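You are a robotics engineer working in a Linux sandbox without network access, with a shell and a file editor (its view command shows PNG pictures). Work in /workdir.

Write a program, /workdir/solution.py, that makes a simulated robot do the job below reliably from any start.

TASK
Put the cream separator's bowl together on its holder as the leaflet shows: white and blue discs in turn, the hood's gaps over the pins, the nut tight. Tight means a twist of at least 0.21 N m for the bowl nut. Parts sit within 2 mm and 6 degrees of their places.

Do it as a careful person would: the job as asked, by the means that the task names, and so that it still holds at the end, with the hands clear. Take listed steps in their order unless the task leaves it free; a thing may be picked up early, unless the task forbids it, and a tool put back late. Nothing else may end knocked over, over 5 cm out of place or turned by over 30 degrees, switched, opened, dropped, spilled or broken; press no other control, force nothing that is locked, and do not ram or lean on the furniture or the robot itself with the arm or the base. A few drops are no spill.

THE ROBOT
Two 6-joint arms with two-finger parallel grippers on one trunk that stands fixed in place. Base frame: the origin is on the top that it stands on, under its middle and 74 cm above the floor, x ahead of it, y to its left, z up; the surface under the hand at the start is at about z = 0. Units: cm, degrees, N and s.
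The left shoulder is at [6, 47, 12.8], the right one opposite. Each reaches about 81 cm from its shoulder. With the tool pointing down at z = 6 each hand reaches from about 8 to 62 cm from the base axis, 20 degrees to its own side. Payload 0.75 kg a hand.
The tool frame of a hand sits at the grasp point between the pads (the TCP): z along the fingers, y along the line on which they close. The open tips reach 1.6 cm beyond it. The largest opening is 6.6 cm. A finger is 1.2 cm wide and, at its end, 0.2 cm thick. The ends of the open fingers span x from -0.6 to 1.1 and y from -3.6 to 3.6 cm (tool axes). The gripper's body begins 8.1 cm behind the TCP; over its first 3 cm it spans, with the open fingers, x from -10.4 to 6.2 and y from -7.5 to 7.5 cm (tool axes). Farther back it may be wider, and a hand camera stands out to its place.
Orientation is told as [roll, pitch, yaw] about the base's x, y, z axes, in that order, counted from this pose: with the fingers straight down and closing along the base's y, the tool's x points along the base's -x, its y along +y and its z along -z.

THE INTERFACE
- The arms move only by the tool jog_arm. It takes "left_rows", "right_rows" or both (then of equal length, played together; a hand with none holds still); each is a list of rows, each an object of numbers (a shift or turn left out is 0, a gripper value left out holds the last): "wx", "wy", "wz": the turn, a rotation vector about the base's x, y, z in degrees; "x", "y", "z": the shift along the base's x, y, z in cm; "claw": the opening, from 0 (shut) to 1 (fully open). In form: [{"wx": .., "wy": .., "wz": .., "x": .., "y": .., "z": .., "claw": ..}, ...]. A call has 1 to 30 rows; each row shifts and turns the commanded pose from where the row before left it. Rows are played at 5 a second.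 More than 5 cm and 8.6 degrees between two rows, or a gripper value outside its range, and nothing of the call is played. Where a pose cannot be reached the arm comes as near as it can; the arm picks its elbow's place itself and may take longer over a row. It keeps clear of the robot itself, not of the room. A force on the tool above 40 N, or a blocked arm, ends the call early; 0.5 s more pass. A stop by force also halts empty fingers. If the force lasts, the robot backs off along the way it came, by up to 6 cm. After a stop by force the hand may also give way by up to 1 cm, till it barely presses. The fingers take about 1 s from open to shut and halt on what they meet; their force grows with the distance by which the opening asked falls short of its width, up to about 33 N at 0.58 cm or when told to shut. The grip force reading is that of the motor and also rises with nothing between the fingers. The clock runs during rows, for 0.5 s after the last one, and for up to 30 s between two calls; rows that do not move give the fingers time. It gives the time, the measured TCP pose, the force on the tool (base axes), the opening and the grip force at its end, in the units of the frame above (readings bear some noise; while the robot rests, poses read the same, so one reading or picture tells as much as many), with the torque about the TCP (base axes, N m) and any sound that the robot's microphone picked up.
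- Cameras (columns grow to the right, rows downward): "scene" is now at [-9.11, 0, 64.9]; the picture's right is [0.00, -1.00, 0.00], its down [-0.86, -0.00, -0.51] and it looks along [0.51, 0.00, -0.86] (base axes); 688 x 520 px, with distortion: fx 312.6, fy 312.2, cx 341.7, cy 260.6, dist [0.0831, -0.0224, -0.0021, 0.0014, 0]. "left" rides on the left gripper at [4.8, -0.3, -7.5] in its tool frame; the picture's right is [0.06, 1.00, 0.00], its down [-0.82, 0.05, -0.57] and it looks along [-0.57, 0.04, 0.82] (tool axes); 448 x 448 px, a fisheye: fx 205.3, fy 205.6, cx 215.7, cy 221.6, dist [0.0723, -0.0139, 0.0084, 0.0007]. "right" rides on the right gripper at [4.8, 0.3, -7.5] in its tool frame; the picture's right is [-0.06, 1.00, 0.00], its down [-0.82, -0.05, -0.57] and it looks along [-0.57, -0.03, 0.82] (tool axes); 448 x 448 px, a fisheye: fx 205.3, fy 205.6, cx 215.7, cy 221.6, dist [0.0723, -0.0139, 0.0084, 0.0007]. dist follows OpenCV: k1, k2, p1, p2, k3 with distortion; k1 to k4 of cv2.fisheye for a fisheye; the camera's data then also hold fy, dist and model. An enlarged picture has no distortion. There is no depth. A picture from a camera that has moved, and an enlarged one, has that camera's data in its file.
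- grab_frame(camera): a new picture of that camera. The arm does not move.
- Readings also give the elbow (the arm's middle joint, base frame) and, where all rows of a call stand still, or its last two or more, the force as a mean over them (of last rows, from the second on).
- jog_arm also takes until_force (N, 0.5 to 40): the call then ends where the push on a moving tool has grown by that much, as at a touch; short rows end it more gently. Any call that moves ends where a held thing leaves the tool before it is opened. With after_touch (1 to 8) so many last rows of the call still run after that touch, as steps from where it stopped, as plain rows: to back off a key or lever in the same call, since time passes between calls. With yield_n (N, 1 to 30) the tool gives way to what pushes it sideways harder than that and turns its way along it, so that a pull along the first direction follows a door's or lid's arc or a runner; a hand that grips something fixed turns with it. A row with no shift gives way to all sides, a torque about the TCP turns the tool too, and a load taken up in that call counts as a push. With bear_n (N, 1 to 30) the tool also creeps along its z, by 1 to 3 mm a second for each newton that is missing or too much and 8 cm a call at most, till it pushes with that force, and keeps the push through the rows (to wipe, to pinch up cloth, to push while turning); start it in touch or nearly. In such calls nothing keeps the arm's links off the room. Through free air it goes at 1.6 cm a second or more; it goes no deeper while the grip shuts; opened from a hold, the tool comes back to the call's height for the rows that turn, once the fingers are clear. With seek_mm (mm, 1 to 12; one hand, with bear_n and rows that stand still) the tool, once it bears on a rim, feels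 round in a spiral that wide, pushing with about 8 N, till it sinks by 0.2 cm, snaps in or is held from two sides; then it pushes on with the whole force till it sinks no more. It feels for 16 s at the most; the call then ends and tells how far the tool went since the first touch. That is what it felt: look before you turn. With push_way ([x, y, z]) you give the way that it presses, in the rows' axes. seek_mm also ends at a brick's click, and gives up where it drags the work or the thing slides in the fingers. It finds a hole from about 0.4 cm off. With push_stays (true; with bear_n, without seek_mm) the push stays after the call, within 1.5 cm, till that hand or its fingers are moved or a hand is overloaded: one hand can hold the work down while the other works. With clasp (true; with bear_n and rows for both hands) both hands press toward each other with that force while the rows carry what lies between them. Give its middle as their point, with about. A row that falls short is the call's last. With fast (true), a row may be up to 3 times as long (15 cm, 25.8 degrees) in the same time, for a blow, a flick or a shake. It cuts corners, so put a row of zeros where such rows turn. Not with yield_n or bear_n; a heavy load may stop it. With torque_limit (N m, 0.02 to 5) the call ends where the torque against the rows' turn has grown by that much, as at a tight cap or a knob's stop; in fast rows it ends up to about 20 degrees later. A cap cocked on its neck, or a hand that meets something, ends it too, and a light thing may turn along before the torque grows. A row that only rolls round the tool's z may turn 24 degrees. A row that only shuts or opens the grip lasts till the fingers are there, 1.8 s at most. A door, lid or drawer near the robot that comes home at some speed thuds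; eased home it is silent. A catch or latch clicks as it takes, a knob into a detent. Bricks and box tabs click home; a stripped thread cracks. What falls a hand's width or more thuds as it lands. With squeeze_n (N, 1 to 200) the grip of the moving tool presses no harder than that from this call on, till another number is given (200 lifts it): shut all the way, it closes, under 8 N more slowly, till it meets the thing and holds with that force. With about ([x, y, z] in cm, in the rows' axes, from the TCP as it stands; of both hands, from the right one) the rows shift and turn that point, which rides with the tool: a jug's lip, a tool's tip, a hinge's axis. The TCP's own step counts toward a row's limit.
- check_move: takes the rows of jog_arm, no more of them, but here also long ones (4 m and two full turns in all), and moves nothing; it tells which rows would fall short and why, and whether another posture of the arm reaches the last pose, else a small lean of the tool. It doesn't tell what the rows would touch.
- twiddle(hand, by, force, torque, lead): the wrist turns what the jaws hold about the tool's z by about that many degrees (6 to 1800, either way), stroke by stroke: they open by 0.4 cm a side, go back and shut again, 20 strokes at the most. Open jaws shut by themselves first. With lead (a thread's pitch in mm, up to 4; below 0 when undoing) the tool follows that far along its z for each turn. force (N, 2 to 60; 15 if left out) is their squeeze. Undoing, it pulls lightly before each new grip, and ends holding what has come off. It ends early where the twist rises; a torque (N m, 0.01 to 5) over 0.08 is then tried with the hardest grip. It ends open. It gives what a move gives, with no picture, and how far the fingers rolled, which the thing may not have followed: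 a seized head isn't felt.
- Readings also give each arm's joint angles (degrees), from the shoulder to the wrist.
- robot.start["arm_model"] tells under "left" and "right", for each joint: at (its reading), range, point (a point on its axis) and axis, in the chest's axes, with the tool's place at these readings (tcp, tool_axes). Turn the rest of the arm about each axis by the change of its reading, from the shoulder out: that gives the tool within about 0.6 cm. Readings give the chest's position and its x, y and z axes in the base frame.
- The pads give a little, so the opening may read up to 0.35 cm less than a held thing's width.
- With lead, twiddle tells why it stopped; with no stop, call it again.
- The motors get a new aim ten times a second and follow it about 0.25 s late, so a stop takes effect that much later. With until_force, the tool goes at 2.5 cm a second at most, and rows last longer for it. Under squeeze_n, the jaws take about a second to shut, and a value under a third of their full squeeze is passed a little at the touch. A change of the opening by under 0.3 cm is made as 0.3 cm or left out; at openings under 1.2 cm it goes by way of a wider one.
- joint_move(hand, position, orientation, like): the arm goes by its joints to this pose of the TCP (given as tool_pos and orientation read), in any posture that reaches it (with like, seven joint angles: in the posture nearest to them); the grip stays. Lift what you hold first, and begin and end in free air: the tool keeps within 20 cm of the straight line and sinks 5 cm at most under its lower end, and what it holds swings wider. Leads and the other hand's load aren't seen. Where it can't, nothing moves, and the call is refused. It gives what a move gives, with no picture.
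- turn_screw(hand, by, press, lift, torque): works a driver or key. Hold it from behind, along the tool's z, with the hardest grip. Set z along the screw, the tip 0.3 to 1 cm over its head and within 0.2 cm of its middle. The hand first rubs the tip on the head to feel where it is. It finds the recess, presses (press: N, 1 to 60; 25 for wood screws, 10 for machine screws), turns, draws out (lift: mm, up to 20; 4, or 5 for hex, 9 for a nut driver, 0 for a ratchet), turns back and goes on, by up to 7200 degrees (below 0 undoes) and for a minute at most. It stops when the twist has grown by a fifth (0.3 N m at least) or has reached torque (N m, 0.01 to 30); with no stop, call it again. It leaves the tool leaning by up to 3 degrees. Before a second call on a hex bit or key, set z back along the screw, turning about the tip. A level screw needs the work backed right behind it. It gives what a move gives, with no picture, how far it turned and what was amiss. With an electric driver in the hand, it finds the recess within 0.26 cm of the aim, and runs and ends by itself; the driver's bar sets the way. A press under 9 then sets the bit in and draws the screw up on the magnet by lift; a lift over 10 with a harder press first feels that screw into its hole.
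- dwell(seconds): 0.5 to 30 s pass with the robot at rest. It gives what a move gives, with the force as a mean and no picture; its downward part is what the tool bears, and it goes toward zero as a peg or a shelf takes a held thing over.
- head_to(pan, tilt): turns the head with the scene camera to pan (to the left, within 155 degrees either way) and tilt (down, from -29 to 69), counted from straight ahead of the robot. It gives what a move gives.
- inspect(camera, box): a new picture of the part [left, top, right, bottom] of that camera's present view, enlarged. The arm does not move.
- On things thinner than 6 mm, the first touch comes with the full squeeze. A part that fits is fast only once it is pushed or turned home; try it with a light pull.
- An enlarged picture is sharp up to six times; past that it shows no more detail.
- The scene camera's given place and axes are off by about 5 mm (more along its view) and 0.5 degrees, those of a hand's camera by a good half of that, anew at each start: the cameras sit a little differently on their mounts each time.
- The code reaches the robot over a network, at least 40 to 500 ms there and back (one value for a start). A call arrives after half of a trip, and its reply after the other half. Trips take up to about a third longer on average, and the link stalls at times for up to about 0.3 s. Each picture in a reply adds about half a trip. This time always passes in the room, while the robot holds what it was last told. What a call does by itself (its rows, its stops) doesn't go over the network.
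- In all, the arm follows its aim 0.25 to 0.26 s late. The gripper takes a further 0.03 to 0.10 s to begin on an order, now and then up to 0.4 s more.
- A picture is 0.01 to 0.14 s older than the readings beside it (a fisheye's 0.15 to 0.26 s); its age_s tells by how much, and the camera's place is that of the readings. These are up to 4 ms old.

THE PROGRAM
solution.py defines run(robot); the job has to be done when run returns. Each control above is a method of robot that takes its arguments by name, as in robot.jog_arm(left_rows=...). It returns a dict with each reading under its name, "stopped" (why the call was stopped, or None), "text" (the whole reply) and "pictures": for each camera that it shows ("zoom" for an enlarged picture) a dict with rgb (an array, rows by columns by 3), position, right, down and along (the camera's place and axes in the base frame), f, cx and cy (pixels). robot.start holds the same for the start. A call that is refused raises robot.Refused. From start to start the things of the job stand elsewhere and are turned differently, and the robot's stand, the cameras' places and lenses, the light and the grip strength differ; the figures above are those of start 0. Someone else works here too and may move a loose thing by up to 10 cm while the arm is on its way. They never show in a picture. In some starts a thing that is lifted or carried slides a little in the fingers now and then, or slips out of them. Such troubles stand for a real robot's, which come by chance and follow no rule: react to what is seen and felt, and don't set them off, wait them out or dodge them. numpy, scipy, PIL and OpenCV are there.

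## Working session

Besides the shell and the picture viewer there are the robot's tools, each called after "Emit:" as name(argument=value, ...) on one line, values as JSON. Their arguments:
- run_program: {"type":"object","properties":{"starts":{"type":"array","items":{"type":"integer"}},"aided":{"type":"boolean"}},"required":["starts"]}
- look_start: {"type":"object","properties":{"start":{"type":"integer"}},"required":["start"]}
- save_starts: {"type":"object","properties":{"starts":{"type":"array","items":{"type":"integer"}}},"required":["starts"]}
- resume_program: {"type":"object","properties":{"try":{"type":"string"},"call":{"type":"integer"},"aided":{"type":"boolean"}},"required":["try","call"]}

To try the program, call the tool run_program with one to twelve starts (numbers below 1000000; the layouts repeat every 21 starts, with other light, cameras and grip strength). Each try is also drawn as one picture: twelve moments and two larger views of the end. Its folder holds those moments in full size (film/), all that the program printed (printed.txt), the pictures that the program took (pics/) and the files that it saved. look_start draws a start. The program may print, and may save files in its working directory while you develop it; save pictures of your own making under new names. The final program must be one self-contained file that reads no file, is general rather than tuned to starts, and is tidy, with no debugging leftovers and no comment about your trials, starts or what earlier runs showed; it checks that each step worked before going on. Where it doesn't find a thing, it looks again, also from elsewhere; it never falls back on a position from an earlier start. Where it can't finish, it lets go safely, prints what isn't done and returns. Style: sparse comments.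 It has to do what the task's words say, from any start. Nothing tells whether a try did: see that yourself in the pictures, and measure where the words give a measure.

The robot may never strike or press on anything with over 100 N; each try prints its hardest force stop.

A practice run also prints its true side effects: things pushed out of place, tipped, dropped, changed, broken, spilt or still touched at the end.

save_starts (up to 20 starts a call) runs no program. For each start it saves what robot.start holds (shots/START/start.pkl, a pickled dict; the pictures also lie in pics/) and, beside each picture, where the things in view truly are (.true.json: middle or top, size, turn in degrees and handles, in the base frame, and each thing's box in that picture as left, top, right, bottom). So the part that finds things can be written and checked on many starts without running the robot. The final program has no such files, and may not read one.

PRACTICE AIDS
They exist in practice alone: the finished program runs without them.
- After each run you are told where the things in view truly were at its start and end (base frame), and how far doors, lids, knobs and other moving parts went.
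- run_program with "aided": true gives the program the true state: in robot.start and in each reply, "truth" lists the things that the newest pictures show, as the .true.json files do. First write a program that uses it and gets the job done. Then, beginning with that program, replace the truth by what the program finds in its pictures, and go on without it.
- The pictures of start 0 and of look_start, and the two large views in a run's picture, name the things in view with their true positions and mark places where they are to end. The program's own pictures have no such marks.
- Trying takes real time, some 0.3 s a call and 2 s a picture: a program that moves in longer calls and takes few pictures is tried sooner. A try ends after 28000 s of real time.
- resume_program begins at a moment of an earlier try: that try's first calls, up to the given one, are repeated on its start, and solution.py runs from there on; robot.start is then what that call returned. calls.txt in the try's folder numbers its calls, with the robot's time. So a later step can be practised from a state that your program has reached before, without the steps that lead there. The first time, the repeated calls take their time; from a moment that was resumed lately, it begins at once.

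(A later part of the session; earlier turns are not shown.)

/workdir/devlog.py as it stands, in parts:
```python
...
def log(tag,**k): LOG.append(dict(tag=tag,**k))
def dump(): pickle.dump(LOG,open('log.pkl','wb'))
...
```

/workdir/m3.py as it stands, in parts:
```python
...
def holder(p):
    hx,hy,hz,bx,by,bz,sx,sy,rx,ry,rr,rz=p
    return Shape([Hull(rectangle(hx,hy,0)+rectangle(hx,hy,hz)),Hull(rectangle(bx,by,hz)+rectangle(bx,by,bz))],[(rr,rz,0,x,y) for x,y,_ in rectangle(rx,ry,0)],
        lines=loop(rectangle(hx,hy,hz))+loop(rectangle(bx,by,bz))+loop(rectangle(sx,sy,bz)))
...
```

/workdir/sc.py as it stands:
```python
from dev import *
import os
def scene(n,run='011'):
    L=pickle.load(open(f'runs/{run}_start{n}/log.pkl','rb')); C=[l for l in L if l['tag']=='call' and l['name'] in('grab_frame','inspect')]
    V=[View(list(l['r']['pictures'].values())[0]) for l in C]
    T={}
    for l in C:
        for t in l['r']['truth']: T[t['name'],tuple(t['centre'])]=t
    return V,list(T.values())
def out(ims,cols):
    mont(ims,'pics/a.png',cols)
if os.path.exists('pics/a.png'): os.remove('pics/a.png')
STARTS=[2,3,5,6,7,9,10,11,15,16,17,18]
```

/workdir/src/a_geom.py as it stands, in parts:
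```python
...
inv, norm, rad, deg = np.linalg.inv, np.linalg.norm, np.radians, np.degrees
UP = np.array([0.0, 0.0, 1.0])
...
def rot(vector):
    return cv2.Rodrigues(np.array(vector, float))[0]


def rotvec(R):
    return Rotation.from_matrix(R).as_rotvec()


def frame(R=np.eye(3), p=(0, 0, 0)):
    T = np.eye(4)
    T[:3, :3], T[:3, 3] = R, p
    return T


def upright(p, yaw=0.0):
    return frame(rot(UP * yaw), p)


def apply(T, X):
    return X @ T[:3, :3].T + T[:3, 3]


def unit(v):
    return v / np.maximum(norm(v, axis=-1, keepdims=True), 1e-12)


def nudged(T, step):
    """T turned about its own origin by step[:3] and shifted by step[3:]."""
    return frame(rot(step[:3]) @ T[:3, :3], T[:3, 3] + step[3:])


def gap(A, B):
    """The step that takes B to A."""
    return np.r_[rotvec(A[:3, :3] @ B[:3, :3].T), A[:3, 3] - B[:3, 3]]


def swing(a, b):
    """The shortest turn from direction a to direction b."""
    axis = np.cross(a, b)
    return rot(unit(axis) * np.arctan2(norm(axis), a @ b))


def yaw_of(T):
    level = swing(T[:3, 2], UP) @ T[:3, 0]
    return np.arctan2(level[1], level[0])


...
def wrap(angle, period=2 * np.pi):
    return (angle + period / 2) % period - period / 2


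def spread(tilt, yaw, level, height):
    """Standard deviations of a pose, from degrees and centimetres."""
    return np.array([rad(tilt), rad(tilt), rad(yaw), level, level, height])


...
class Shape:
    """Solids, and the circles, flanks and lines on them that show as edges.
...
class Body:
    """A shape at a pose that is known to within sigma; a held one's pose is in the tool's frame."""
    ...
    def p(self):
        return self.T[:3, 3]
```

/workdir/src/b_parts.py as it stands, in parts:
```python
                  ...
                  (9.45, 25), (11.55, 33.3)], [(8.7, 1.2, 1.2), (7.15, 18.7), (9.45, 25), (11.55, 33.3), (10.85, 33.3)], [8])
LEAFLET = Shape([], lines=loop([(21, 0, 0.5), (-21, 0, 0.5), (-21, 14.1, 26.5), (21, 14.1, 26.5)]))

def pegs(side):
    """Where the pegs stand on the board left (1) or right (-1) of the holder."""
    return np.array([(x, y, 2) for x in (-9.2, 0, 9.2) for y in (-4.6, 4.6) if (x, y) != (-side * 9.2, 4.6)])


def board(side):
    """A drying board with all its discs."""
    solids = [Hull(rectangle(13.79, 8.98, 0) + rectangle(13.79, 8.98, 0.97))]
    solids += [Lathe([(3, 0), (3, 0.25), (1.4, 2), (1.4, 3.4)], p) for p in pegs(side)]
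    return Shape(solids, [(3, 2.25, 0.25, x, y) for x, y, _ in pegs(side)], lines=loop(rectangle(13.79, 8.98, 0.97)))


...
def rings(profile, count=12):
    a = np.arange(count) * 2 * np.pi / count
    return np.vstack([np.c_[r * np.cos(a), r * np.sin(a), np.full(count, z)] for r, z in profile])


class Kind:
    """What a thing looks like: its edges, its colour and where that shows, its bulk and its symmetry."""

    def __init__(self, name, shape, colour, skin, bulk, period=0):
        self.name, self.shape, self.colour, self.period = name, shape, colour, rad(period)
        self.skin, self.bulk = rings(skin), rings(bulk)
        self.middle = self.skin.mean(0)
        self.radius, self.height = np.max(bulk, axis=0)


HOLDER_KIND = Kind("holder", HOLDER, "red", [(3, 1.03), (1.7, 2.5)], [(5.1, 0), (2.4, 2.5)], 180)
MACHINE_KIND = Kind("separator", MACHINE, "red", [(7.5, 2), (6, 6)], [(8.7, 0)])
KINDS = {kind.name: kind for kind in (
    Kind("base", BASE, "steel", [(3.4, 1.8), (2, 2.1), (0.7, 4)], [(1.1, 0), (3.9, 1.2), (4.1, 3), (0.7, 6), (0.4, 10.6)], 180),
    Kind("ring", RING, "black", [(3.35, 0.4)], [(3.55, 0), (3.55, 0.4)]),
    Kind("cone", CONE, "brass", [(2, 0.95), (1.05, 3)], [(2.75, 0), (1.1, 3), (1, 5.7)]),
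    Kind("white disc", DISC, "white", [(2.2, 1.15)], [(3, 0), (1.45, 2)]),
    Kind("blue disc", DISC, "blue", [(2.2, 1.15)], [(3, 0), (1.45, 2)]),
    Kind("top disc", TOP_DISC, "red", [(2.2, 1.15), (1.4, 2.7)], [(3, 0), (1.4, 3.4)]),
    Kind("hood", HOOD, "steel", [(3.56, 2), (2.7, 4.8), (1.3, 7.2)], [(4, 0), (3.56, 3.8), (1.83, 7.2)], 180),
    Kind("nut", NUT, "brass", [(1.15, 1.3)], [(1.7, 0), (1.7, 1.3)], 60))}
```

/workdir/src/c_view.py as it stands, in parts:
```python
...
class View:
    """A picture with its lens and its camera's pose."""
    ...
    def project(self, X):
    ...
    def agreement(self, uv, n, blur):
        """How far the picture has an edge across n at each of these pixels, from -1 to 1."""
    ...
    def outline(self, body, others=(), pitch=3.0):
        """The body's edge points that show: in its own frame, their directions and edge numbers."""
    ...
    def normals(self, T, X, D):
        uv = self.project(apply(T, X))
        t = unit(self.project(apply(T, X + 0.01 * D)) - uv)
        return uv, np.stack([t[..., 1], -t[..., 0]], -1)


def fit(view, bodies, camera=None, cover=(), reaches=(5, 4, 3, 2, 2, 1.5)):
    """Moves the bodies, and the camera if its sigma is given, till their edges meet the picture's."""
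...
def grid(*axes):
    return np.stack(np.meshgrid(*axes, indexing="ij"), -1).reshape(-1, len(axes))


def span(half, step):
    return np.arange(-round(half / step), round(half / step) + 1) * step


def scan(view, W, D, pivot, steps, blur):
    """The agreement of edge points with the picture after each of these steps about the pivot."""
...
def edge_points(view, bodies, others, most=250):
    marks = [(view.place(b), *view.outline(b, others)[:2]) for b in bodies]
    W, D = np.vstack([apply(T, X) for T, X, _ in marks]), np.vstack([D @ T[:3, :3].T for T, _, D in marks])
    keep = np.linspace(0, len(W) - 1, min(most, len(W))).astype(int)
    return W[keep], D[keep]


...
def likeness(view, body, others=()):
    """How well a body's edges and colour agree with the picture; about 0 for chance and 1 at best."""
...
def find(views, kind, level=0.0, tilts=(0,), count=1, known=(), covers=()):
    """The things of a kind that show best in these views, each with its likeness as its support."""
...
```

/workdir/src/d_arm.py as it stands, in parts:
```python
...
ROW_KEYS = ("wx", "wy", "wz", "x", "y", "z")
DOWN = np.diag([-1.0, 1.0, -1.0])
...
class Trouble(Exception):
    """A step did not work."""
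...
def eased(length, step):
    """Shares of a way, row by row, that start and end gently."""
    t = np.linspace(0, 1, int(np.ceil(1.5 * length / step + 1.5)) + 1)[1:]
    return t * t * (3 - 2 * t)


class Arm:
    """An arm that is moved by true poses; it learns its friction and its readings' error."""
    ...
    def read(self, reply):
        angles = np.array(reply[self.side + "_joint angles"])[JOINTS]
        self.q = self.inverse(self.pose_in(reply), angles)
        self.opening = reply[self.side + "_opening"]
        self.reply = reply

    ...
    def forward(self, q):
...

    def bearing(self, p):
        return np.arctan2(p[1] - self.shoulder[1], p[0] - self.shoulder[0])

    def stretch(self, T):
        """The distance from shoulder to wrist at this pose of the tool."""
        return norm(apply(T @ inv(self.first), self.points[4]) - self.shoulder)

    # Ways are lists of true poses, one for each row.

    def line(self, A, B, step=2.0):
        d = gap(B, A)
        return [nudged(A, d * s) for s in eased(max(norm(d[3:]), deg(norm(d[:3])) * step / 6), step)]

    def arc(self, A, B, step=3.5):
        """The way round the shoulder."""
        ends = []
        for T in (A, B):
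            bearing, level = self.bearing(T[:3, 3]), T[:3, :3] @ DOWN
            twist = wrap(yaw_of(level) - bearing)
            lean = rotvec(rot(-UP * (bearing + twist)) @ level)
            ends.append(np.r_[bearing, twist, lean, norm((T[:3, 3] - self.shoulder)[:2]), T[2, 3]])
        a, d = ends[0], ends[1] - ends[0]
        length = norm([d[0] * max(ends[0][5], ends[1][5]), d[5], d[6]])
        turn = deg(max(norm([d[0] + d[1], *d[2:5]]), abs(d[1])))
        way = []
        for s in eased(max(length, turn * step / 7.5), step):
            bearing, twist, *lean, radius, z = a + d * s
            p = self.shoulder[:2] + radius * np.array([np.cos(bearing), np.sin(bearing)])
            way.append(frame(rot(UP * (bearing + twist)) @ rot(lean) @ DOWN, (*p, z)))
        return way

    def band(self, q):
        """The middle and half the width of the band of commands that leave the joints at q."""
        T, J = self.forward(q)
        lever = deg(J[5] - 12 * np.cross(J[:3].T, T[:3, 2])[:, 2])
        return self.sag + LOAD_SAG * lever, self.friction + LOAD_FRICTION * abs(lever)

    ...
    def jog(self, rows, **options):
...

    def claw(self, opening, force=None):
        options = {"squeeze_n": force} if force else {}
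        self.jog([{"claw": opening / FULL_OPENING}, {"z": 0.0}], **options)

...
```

```bash
cd /workdir && export OMP_NUM_THREADS=1 && cat > t15.py <<'EOF'
from sc import *
import time
SP=[((110,7,14),(110,13.8,11.5)),((149,7,17.5),(149,13.8,15))]
SP=[np.array([(r*np.cos(rad(a)),r*np.sin(rad(a)),z) for a,r,z in s]) for s in SP]
ims=[]
for n in STARTS:
    V,T=scene(n); t0=time.time()
    h=find(V[1:7],HOLDER_KIND)[0]; m=find(V[:1],MACHINE_KIND)[0]; v=V[7]
    fit(v,[m],None,(),(8,6,4,3))
    sc=[]; A=rad(np.arange(-180,180,2.)); eye=v.T[:3,3]
    for a in A:
        L=[]
        for s in SP:
            w=apply(upright(m.p,a),s); side=unit(np.cross(w[1]-w[0],w[0]-eye)); L+=[w+k*.95*side for k in (1,-1)]
        b=Body(Shape([],lines=L),np.eye(4)); X,D,_=v.outline(b,[m],2)
        sc.append(v.agreement(*v.normals(b.T,X,D),1).sum()/np.sqrt(len(X)+30) if len(X) else 0)
    sc=np.array(sc); k=sc.argmax()
    # leaflet
    v=V[0]; best=(-1,None)
    for yaw in rad(np.arange(-130,-49,4.)):
        b=Body(LEAFLET,upright(h.p+[25,0,0],yaw),spread(0,3,1,.1)); W,D=edge_points(v,[b],[],100)
        st=grid([0],[0],[0],span(12,.5),span(24,.5),[0]); s=scan(v,W,D,b.p,st,1.5)
        if s.max()>best[0]: b.T=nudged(b.T,st[s.argmax()]); best=s.max(),b
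    b=best[1]; fit(v,[b])
    print(n,h.p[:2],round(deg(yaw_of(h.T))),(m.p-h.p)[:2],'spout',round(deg(A[k])),'%.2f %.2f'%(sc[k],sc[abs(A-A[k])>rad(10)].max()),'leaflet',b.p,round(deg(yaw_of(b.T))),'%.2f %.2f %.1fs'%(best[0],likeness(v,b),time.time()-t0))
EOF
python3 t15.py
```

```text
2 [26.46 -5.07] -90 [ 36.92 -45.93] spout 2 4.97 2.53 leaflet [52.23  5.21 -0.11] -77 0.83 0.94 2.7s
3 [27.46  4.94] 91 [ 36.77 -45.81] spout 2 4.36 1.99 leaflet [50.89 17.3   0.37] -88 0.79 0.93 2.6s
5 [26.09 -5.55] 91 [ 37.72 -46.75] spout 0 4.09 1.85 leaflet [43.48  6.87  0.52] -91 0.80 0.90 2.6s
6 [ 21.95 -10.7 ] 89 [ 36.99 -46.52] spout 2 3.68 2.97 leaflet [46.18  1.63  0.28] -90 0.78 0.77 2.6s
7 [26.15 -0.36] 90 [ 36.25 -46.15] spout 2 4.23 2.75 leaflet [54.81  7.9   0.2 ] -92 0.82 0.92 2.5s
9 [ 20.77 -10.41] 90 [ 36.18 -46.06] spout 2 3.39 2.95 leaflet [ 44.   -17.04  -0.1 ] -78 0.82 0.85 2.6s
10 [26.    5.09] 90 [ 37.64 -46.65] spout 0 4.54 1.98 leaflet [49.77 10.29  0.33] -75 0.80 0.88 2.7s
11 [21.21 -9.48] 90 [ 36.42 -45.68] spout 2 3.83 2.37 leaflet [47.88 -9.76  0.21] -89 0.81 0.90 2.7s
15 [25.26  4.85] 89 [ 35.94 -46.33] spout 0 4.59 2.85 leaflet [43.89  0.1   0.26] -100 0.78 0.89 2.8s
16 [21.56 -9.51] 90 [ 36.44 -45.71] spout 4 3.63 2.93 leaflet [49.64 -7.47  0.21] -85 0.78 0.87 2.8s
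17 [27.3  -0.13] 90 [ 36.19 -45.88] spout 2 4.32 2.57 leaflet [55.13  8.43  0.24] -95 0.76 0.77 2.6s
18 [26.68 -4.28] 90 [ 37.14 -45.95] spout 2 4.32 2.74 leaflet [53.21  8.14  1.01] -99 0.79 0.92 2.5s
```

```bash
cd /workdir && export OMP_NUM_THREADS=1 && python3 - <<'EOF'
import re
p='src/b_parts.py'; s=open(p).read()
s=s.replace('''LEAFLET = Shape(''','''SPOUTS = np.array([[(7, 0, 14), (13.8, 0, 11.5)], [(5.44, 4.41, 17.5), (10.72, 8.68, 15)]])
LEAFLET = Shape(''')
s=s.replace('''class Kind:
    """What a thing looks like: its edges, its colour and where that shows, its bulk and its symmetry."""

    def __init__(self, name, shape, colour, skin, bulk, period=0):
        self.name, self.shape, self.colour, self.period = name, shape, colour, rad(period)
        self.skin, self.bulk = rings(skin), rings(bulk)
''','''class Kind:
    """What a thing looks like: its edges, its colour and where that shows, its bulk and its symmetry."""

    def __init__(self, name, shape, colour, skin, bulk, period=0):
        self.name, self.shape, self.colour, self.period = name, shape, colour, rad(period)
        self.skin, self.bulk, self.profile = rings(skin), rings(bulk), bulk
''')
s=s.replace('''[(1.1, 0), (3.9, 1.2), (4.1, 3), (0.7, 6), (0.4, 10.6)], 180)''','''[(1.1, 0), (3.9, 1.2), (4.1, 3), (0.7, 3.1), (0.7, 7), (0.4, 10.6)], 180)''')
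s=s.replace('''[(2.75, 0), (1.1, 3), (1, 5.7)]''','''[(2.75, 0), (1.3, 1.7), (1, 5.7)]''')
s=s.replace('''[(4, 0), (3.56, 3.8), (1.83, 7.2)]''','''[(4, 0), (3.56, 3.8), (1.83, 5.8), (1.83, 7.2)]''')
s=s.replace('''[(3, 0), (1.4, 3.4)]),''','''[(3, 0), (1.4, 2), (1.4, 3.4)]),''')
s+='''

def hand_balls(opening):
    """Balls that fill the hand, as centres in the tool's frame and radii."""
    finger = [(0.25, 0.1, 1.2, 0.5), (0.2, 0.4, 0, 0.9), (0, 0.8, -1.5, 1.4), (-0.2, 1.3, -3.4, 2.1), (0, 1.5, -6, 2.5)]
    return np.array([(x, s * (opening / 2 + y), z, r) for x, y, z, r in finger for s in (1, -1)]
                    + [(x, y, -9.7, 2.2) for x in (-1.5, 1.5) for y in (-5.5, -2, 2, 5.5)]
                    + [(4.8, 0, -8.8, 2.3), (4.5, 0, -12.5, 2.5), (-5, 0, -10.6, 2.8), (-8, 0, -10.6, 2.6),
                       (0, 0, -14, 4), (0, 0, -20, 4.5)])
'''
open(p,'w').write(s)
EOF
cat > src/e_room.py <<'EOF'


# -------------------------------------------------------------------- room

ORDER = ["base", "ring", "cone"] + ["white disc", "blue disc"] * 4 + ["white disc", "top disc", "hood", "nut"]
# Where each part rests at first (height, tilts to try) and the likeness that leaves no doubt about it.
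RESTS = {"base": (0, (0, 11, 22), 0.52), "ring": (1.3, (0,), 0.68), "cone": (0, (0, 11, 22), 0.6),
         "white disc": (2, (0,), 0.8), "blue disc": (2, (0,), 0.6), "top disc": (2, (0,), 0.6),
         "hood": (0, (0, 11), 0.6), "nut": (0, (0,), 0.62)}


def block(T, low, high, radius=0.0, x=0.0, y=0.0):
    """An obstacle: a prism along T's z whose plan is a rectangle grown by a radius."""
    return inv(T @ frame(p=UP * (low + high) / 2)), np.array([x, y, (high - low) / 2]), radius


def rod(a, b, radius, x=0.0):
    return block(frame(swing(UP, unit(b - a)), a), 0, norm(b - a) + radius, radius, x)


def clearance(blocks, poses, balls):
    """How far the balls, carried to each of the poses, stay from the blocks."""
    poses = np.array(poses)
    P = balls[:, :3] @ poses[:, :3, :3].transpose(0, 2, 1) + poses[:, None, :3, 3]
    least = np.full(P.shape[:2], np.inf)
    for back, half, radius in blocks:
        x, y, z = np.moveaxis(abs(apply(back, P)) - half, 2, 0)
        plan = np.hypot(np.maximum(x, 0), np.maximum(y, 0)) + np.minimum(np.maximum(x, y), 0) - radius
        least = np.minimum(least, np.hypot(np.maximum(plan, 0), np.maximum(z, 0)) + np.minimum(np.maximum(plan, z), 0))
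    return least - balls[:, 3]


class Room:
    """What stands on the bench, as far as the cameras have shown it."""

    def __init__(self, robot, arms):
        self.robot, self.arms = robot, arms
        self.holder = self.machine = self.leaflet = None
        self.boards, self.parts, self.stack, self.blanks = [], [], [], []

    def enlarged(self, whole, points):
        uv = whole.project(points)
        box = np.clip(np.r_[uv.min(0), uv.max(0)], 0, whole.rgb.shape[1::-1] * 2)
        if min(box[2:] - box[:2]) < 40:
            return whole
        return View(self.robot.inspect(camera="scene", box=[int(v) for v in box])["pictures"]["zoom"])

    def survey(self, pan=0):
        """Looks over the bench with the head's camera."""
        self.robot.head_to(pan=pan, tilt=54)
        whole = View(self.robot.grab_frame(camera="scene")["pictures"]["scene"])
        views = [self.enlarged(whole, grid(xs, ys, (0, 8)))
                 for xs in ((-4, 29), (24, 60)) for ys in ((-70, -20), (-24, 24), (20, 70))]
        if self.holder is None:
            self.holder = next((b for b in find(views, HOLDER_KIND) if b.support > 0.5), None)
            if self.holder is None:
                return
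            self.holder.T, self.holder.sigma = upright(self.holder.p * (1, 1, 0), yaw_of(self.holder.T)), np.zeros(6)
        self.machine = self.machine or self.find_machine(whole)
        self.leaflet = self.leaflet or self.find_leaflet(whole)
        for kind in KINDS.values():
            self.find_parts(views, kind)
        if len(self.boards) < 2 and not self.stack:
            self.boards = [b for b in map(self.find_board, (1, -1)) if b]

    def missing(self, kind):
        """How many parts of this kind are neither in the bowl nor surely seen."""
        have = self.stack + [arm.held for arm in self.arms if arm.held] + [b for b in self.parts if b.sure]
        return ORDER.count(kind.name) - sum(b.kind is kind for b in have)

    def find_parts(self, views, kind, covers=()):
        """Adds the missing parts of a kind, doubtful ones too, where these views show them best."""
        count, (level, tilts, sure) = self.missing(kind), RESTS[kind.name]
        if count <= 0:
            return
        known = [b for b in self.parts if b.sure] + self.stack
        found = find(views, kind, level, tilts, count + len(self.blanks), known, [*covers, *self.stack])
        for body in found:
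            body.support -= 0.2 * sum(k is kind and norm((p - body.p)[:2]) < 3 for k, p in self.blanks)
            body.sure = body.support > sure
        doubtful = [b for b in self.parts if b.kind is kind and not b.sure]
        best = []
        for body in sorted(found + doubtful, key=lambda b: -b.support):
            if body.support > 0.25 and all(norm((body.p - b.p)[:2]) > 3 for b in known + best):
                best.append(body)
        self.parts = [b for b in self.parts if b not in doubtful] + best[:count]

    def find_board(self, side):
        discs = np.array([b.p[:2] for b in self.parts if "disc" in b.kind.name and b.sure
                          and side * (b.p[1] - self.holder.p[1]) > 0])
        if len(discs) < 4:
            return None

        def misses(T):
            offsets = discs[:, None] - apply(T, pegs(side))[:, :2]
            return offsets[np.arange(len(discs)), norm(offsets, axis=2).argmin(1)]
        poses = [upright((*disc, 2) - rot(UP * yaw) @ peg, yaw)
                 for yaw in rad(np.arange(0, 360, 1.5)) for peg in pegs(side) for disc in discs[:2]]
        T = min(poses, key=lambda T: (np.minimum(norm(misses(T), axis=1), 2) ** 2).sum())
        T[:2, 3] += np.median(misses(T), axis=0)
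        return Body(board(side), T, spread(0, 1.5, 0.3, 0)) if np.median(norm(misses(T), axis=1)) < 0.7 else None

    def find_machine(self, whole):
        machine = next((b for b in find([whole], MACHINE_KIND) if b.support > 0.35), None)
        if machine is None:
            return None
        view = self.enlarged(whole, machine.p + grid((-14, 14), (-14, 14), (0, 20)))
        fit(view, [machine], reaches=(8, 6, 4, 3))

        def spouts(T):
            lines = [ends + side * unit(np.cross(ends[1] - ends[0], ends[0] - view.T[:3, 3]))
                     for ends in apply(T, SPOUTS) for side in (0.95, -0.95)]
            X, D, _ = view.outline(Body(Shape([], lines=lines), np.eye(4)), [machine], 2)
            return view.agreement(*view.normals(np.eye(4), X, D), 1).sum() / np.sqrt(len(X) + 30) if len(X) else 0
        machine.T = max((upright(machine.p * (1, 1, 0), yaw) for yaw in rad(np.arange(0, 360, 2))), key=spouts)
        return machine

    def find_leaflet(self, whole):
        best, steps = (0.5, None), grid([0], [0], [0], span(14, 0.5), span(28, 0.5), [0])
        for yaw in rad(np.arange(-130, -49, 4)):
            leaflet = Body(LEAFLET, upright(self.holder.p + (25, 0, 0), yaw), spread(0, 3, 1, 0.1))
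            scores = scan(whole, *edge_points(whole, [leaflet], [], 100), leaflet.p, steps, 1.5)
            if scores.max() > best[0]:
                leaflet.T = nudged(leaflet.T, steps[scores.argmax()])
                best = scores.max(), leaflet
        if best[1]:
            fit(whole, [best[1]])
        return best[1]

    def blocks(self, without=None):
        """The obstacles; those known only from afar are grown by their doubt."""
        mast = frame(p=(-1, 0, 0))
        out = [block(mast, -9, -0.5, 200), block(mast, 0, 70, 4.5), block(mast, 0, 2, 7)]
        for arm in self.arms:
            foot = frame(p=arm.shoulder * (1, 1, 0))
            out += [block(foot, 0, 1.5, 10.5), block(foot, 0, 6, 7), block(foot, 0, 16, 5)]
        if self.holder:
            out.append(block(self.holder.T, 0, 1, 0, 5.2, 3.6))
        if self.machine:
            T = self.machine.T
            out += [block(T, 0, 3, 9.2), block(T, 0, 12, 7), block(T, 11, 20, 8.4), block(T, 23.5, 35, 12.5)]
            out += [rod(a, b, 2.2) for a, b in apply(T, SPOUTS)]
        if self.leaflet:
            T = self.leaflet.T
            out += [block(T @ frame(rot([-0.497, 0, 0])), 0, 31, 1.2, 21), block(T @ frame(p=(0, 11, 0)), 0, 2, 0, 21, 9)]
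        for side, body in ((np.sign(b.p[1] - self.holder.p[1]), b) for b in self.boards):
            out.append(block(body.T, 0, 0.9, 0, 13.8, 9))
            out += [block(frame(p=p), -2, 2.5, 1.1) for p in apply(body.T, pegs(side))
                    if without is None or norm((p - without.p)[:2]) > 1.5]
        for body in self.parts + self.stack:
            if body is not without:
                profile = body.kind.profile
                out += [block(body.T, z0, z1, max(r0, r1)) for (r0, z0), (r1, z1) in zip(profile, profile[1:])]
        return out

    def route(self, arm, B):
        """The best way for the hand and its load to a pose, over and around the obstacles."""
        A, balls, blocks = arm.T, arm.balls(), self.blocks()

        def via(T, height, back):
            inward = (arm.shoulder - T[:3, 3]) * (1, 1, 0)
            rise = max(0, height - (apply(T, balls[:, :3])[:, 2] - balls[:, 3]).min())
            return frame(T[:3, :3], T[:3, 3] + UP * rise + unit(inward) * np.clip(norm(inward) - 22, 0, back))
        ways = [arm.arc(A, B)]
        for height, out, into in grid((8.5, 14.5, 21), (0, 7, 18), (0, 7, 18)):
            A1, B1 = via(A, height, out), via(B, height, into)
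            ways.append(arm.line(A, A1, 2.5) + arm.arc(A1, B1) + arm.line(B1, B, 2.5))
        ends = clearance(blocks, [A, B], balls).min(0)
        wanted, least = np.minimum(ends, 3), np.minimum(ends - 0.6, 0.3)
        best = np.inf, None
        for way in ways:
            room = clearance(blocks, way, balls)
            steps = norm(np.diff([T[:3, 3] for T in [A, *way]], axis=0), axis=1) + 0.3
            cost = 0.1 * len(way) + steps @ (np.maximum(wanted - room, 0) ** 2).max(1)
            cost += max(0, max(map(arm.stretch, way)) - max(58, arm.stretch(A), arm.stretch(B))) * 10
            if (room > least).all() and cost < best[0]:
                best = cost, way
        if best[1] is None:
            raise Trouble(f"no free way for the {arm.side} arm")
        return best[1]
EOF
python3 - <<'EOF'
p='/workdir/src/d_arm.py'; s=open(p).read()
s=s.replace('''    # Ways are lists''','''    def twist(self, T):
        return wrap(yaw_of(T[:3, :3] @ DOWN) - self.bearing(T[:3, 3]))

    def strain(self, T):
        """How awkward a pose is for the arm; in the hundreds where it is out of reach."""
        stretch, twist = self.stretch(T), deg(abs(self.twist(T)))
        return ((twist / 60) ** 2 + 0.25 * max(stretch - 55, 20 - stretch, 0) ** 2
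                + 500 * (stretch > 59.7 or twist > 155))

    def balls(self):
        balls = hand_balls(max(self.opening, 3))
        if self.held:
            load = apply(self.held.T, rings(self.held.kind.profile, 8))
            balls = np.r_[balls, np.c_[load, np.full(len(load), 0.2)]]
        return balls

    # Ways are lists''')
s=s.replace('''        d = gap(B, A)
        return [nudged(A, d * s) for s in eased(max(norm(d[3:]), deg(norm(d[:3])) * step / 6), step)]''','''        d = gap(B, A)
        length = max(norm(d[3:]), deg(norm(d[:3])) * step / 6)
        return [nudged(A, d * s) for s in eased(length, step)] if length > 1e-3 else [B]''')
s=s.replace('''            bearing, level = self.bearing(T[:3, 3]), T[:3, :3] @ DOWN
            twist = wrap(yaw_of(level) - bearing)
            lean = rotvec(rot(-UP * (bearing + twist)) @ level)
''','''            bearing, twist = self.bearing(T[:3, 3]), self.twist(T)
            lean = rotvec(rot(-UP * (bearing + twist)) @ T[:3, :3] @ DOWN)
''')
s=s.replace('''    def claw(self''','''    def step_to(self, command):
        step = gap(command, self.command)
        return dict(zip(ROW_KEYS, map(float, np.r_[deg(step[:3]), step[3:]])))

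    def relax(self):
        """Takes the load off what the hand touches."""
        self.jog([self.step_to(self.forward(self.q + self.band(self.q)[0])[0])])

    def roll(self, angle, step=24, **options):
        """Rolls about the tool's z by so many degrees; tells whether it got there."""
        count = int(np.ceil(abs(angle) / step))
        return self.jog([self.step_to(self.command @ upright((0, 0, 0), rad(angle / count)))] * count, **options)

    def claw(self''')
open(p,'w').write(s)
EOF
cat > t16.py <<'EOF'
from sc import *
import time
class Fake:
    def __init__(s,n):
        L=pickle.load(open(f'runs/011_start{n}/log.pkl','rb')); s.start=L[0]['r']; s.C=[l['r'] for l in L if l['tag']=='call' and l['name'] in('grab_frame','inspect')]; s.k=0
    def head_to(s,**k): s.k=0
    def grab_frame(s,**k): s.k+=1; return s.C[0]
    def inspect(s,**k): s.k+=1; return s.C[s.k-1]
rooms={}
for n in STARTS:
    r=Fake(n); t0=time.time(); arms=[Arm(r,k) for k in ('left','right')]; R=Room(r,arms); R.survey()
    print(n,'%.1fs'%(time.time()-t0),R.holder.p,round(deg(yaw_of(R.machine.T))),[(b.p[:2],round(deg(yaw_of(b.T)),1)) for b in R.boards],[(b.kind.name,round(b.support,2)) for b in R.parts if not b.sure],len(R.parts),[t['yaw'] for t in scene(n)[1] if 'blue' in t['name']])
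    rooms[n]=dict(holder=R.holder.T,machine=R.machine.T,leaflet=R.leaflet.T,boards=[b.T for b in R.boards],parts=[(b.kind.name,b.T,b.sure) for b in R.parts])
pickle.dump(rooms,open('rooms.pkl','wb'))
EOF
python3 t16.py
```

```text
2 8.1s [26.46 -5.07  0.  ] 112 [(array([32.23, 17.99]), np.float64(-87.0)), (array([ 24.89, -27.48]), np.float64(-87.0))] [] 15 [-87.0, -86.0, -87.0, -86.0]
3 7.6s [27.46  4.94  0.  ] 112 [(array([32.99, 26.02]), np.float64(-100.5)), (array([ 30.03, -15.83]), np.float64(-91.5))] [] 15 [-93.0, -100.0, -93.0, -100.0]
5 7.7s [26.09 -5.55  0.  ] 112 [(array([28.  , 15.42]), np.float64(-102.0)), (array([ 25.82, -27.34]), np.float64(-76.5))] [] 15 [-76.0, -101.0, -76.0, -101.0]
6 7.5s [ 21.95 -10.7    0.  ] 114 [(array([21.46, 11.77]), np.float64(-85.5)), (array([ 25.87, -33.58]), np.float64(-90.0))] [] 15 [-90.0, -84.0, -90.0, -84.0]
7 7.5s [26.15 -0.36  0.  ] 112 [(array([23.43, 22.93]), np.float64(-96.0)), (array([ 29.78, -23.18]), np.float64(-90.0))] [] 15 [-90.0, -95.0, -90.0, -95.0]
9 7.6s [ 20.77 -10.41  -0.  ] 110 [(array([21.44, 11.61]), np.float64(-103.5)), (array([ 24.72, -33.08]), np.float64(-90.0))] [('nut', np.float64(0.3))] 15 [-90.0, -102.0, -90.0, -102.0]
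10 8.0s [26.    5.09 -0.  ] 110 [(array([31.17, 26.72]), np.float64(-84.0)), (array([ 29.84, -16.6 ]), np.float64(-88.5))] [] 15 [-90.0, -84.0, -90.0, -84.0]
11 8.8s [21.21 -9.48  0.  ] 112 [(array([30.24, 10.74]), np.float64(-99.0)), (array([ 27.8 , -31.23]), np.float64(-76.5))] [] 15 [-77.0, -99.0, -77.0, -99.0]
15 8.2s [25.26  4.85  0.  ] 110 [(array([24.13, 26.38]), np.float64(-96.0)), (array([ 29.26, -17.8 ]), np.float64(-90.0))] [] 15 [-90.0, -94.0, -90.0, -94.0]
16 7.9s [21.56 -9.51 -0.  ] 112 [(array([20.85, 12.19]), np.float64(-96.0)), (array([ 27.4 , -32.68]), np.float64(-93.0))] [] 15 [-93.0, -96.0, -93.0, -96.0]
17 8.0s [27.3  -0.13 -0.  ] 112 [(array([38.17, 20.99]), np.float64(-99.0)), (array([ 30.37, -21.39]), np.float64(-91.5))] [] 15 [-91.0, -99.0, -91.0, -99.0]
18 7.6s [26.68 -4.28  0.  ] 112 [(array([36.56, 18.58]), np.float64(-84.0)), (array([ 28.97, -27.02]), np.float64(-91.5))] [] 15 [-93.0, -83.0, -93.0, -83.0]
```

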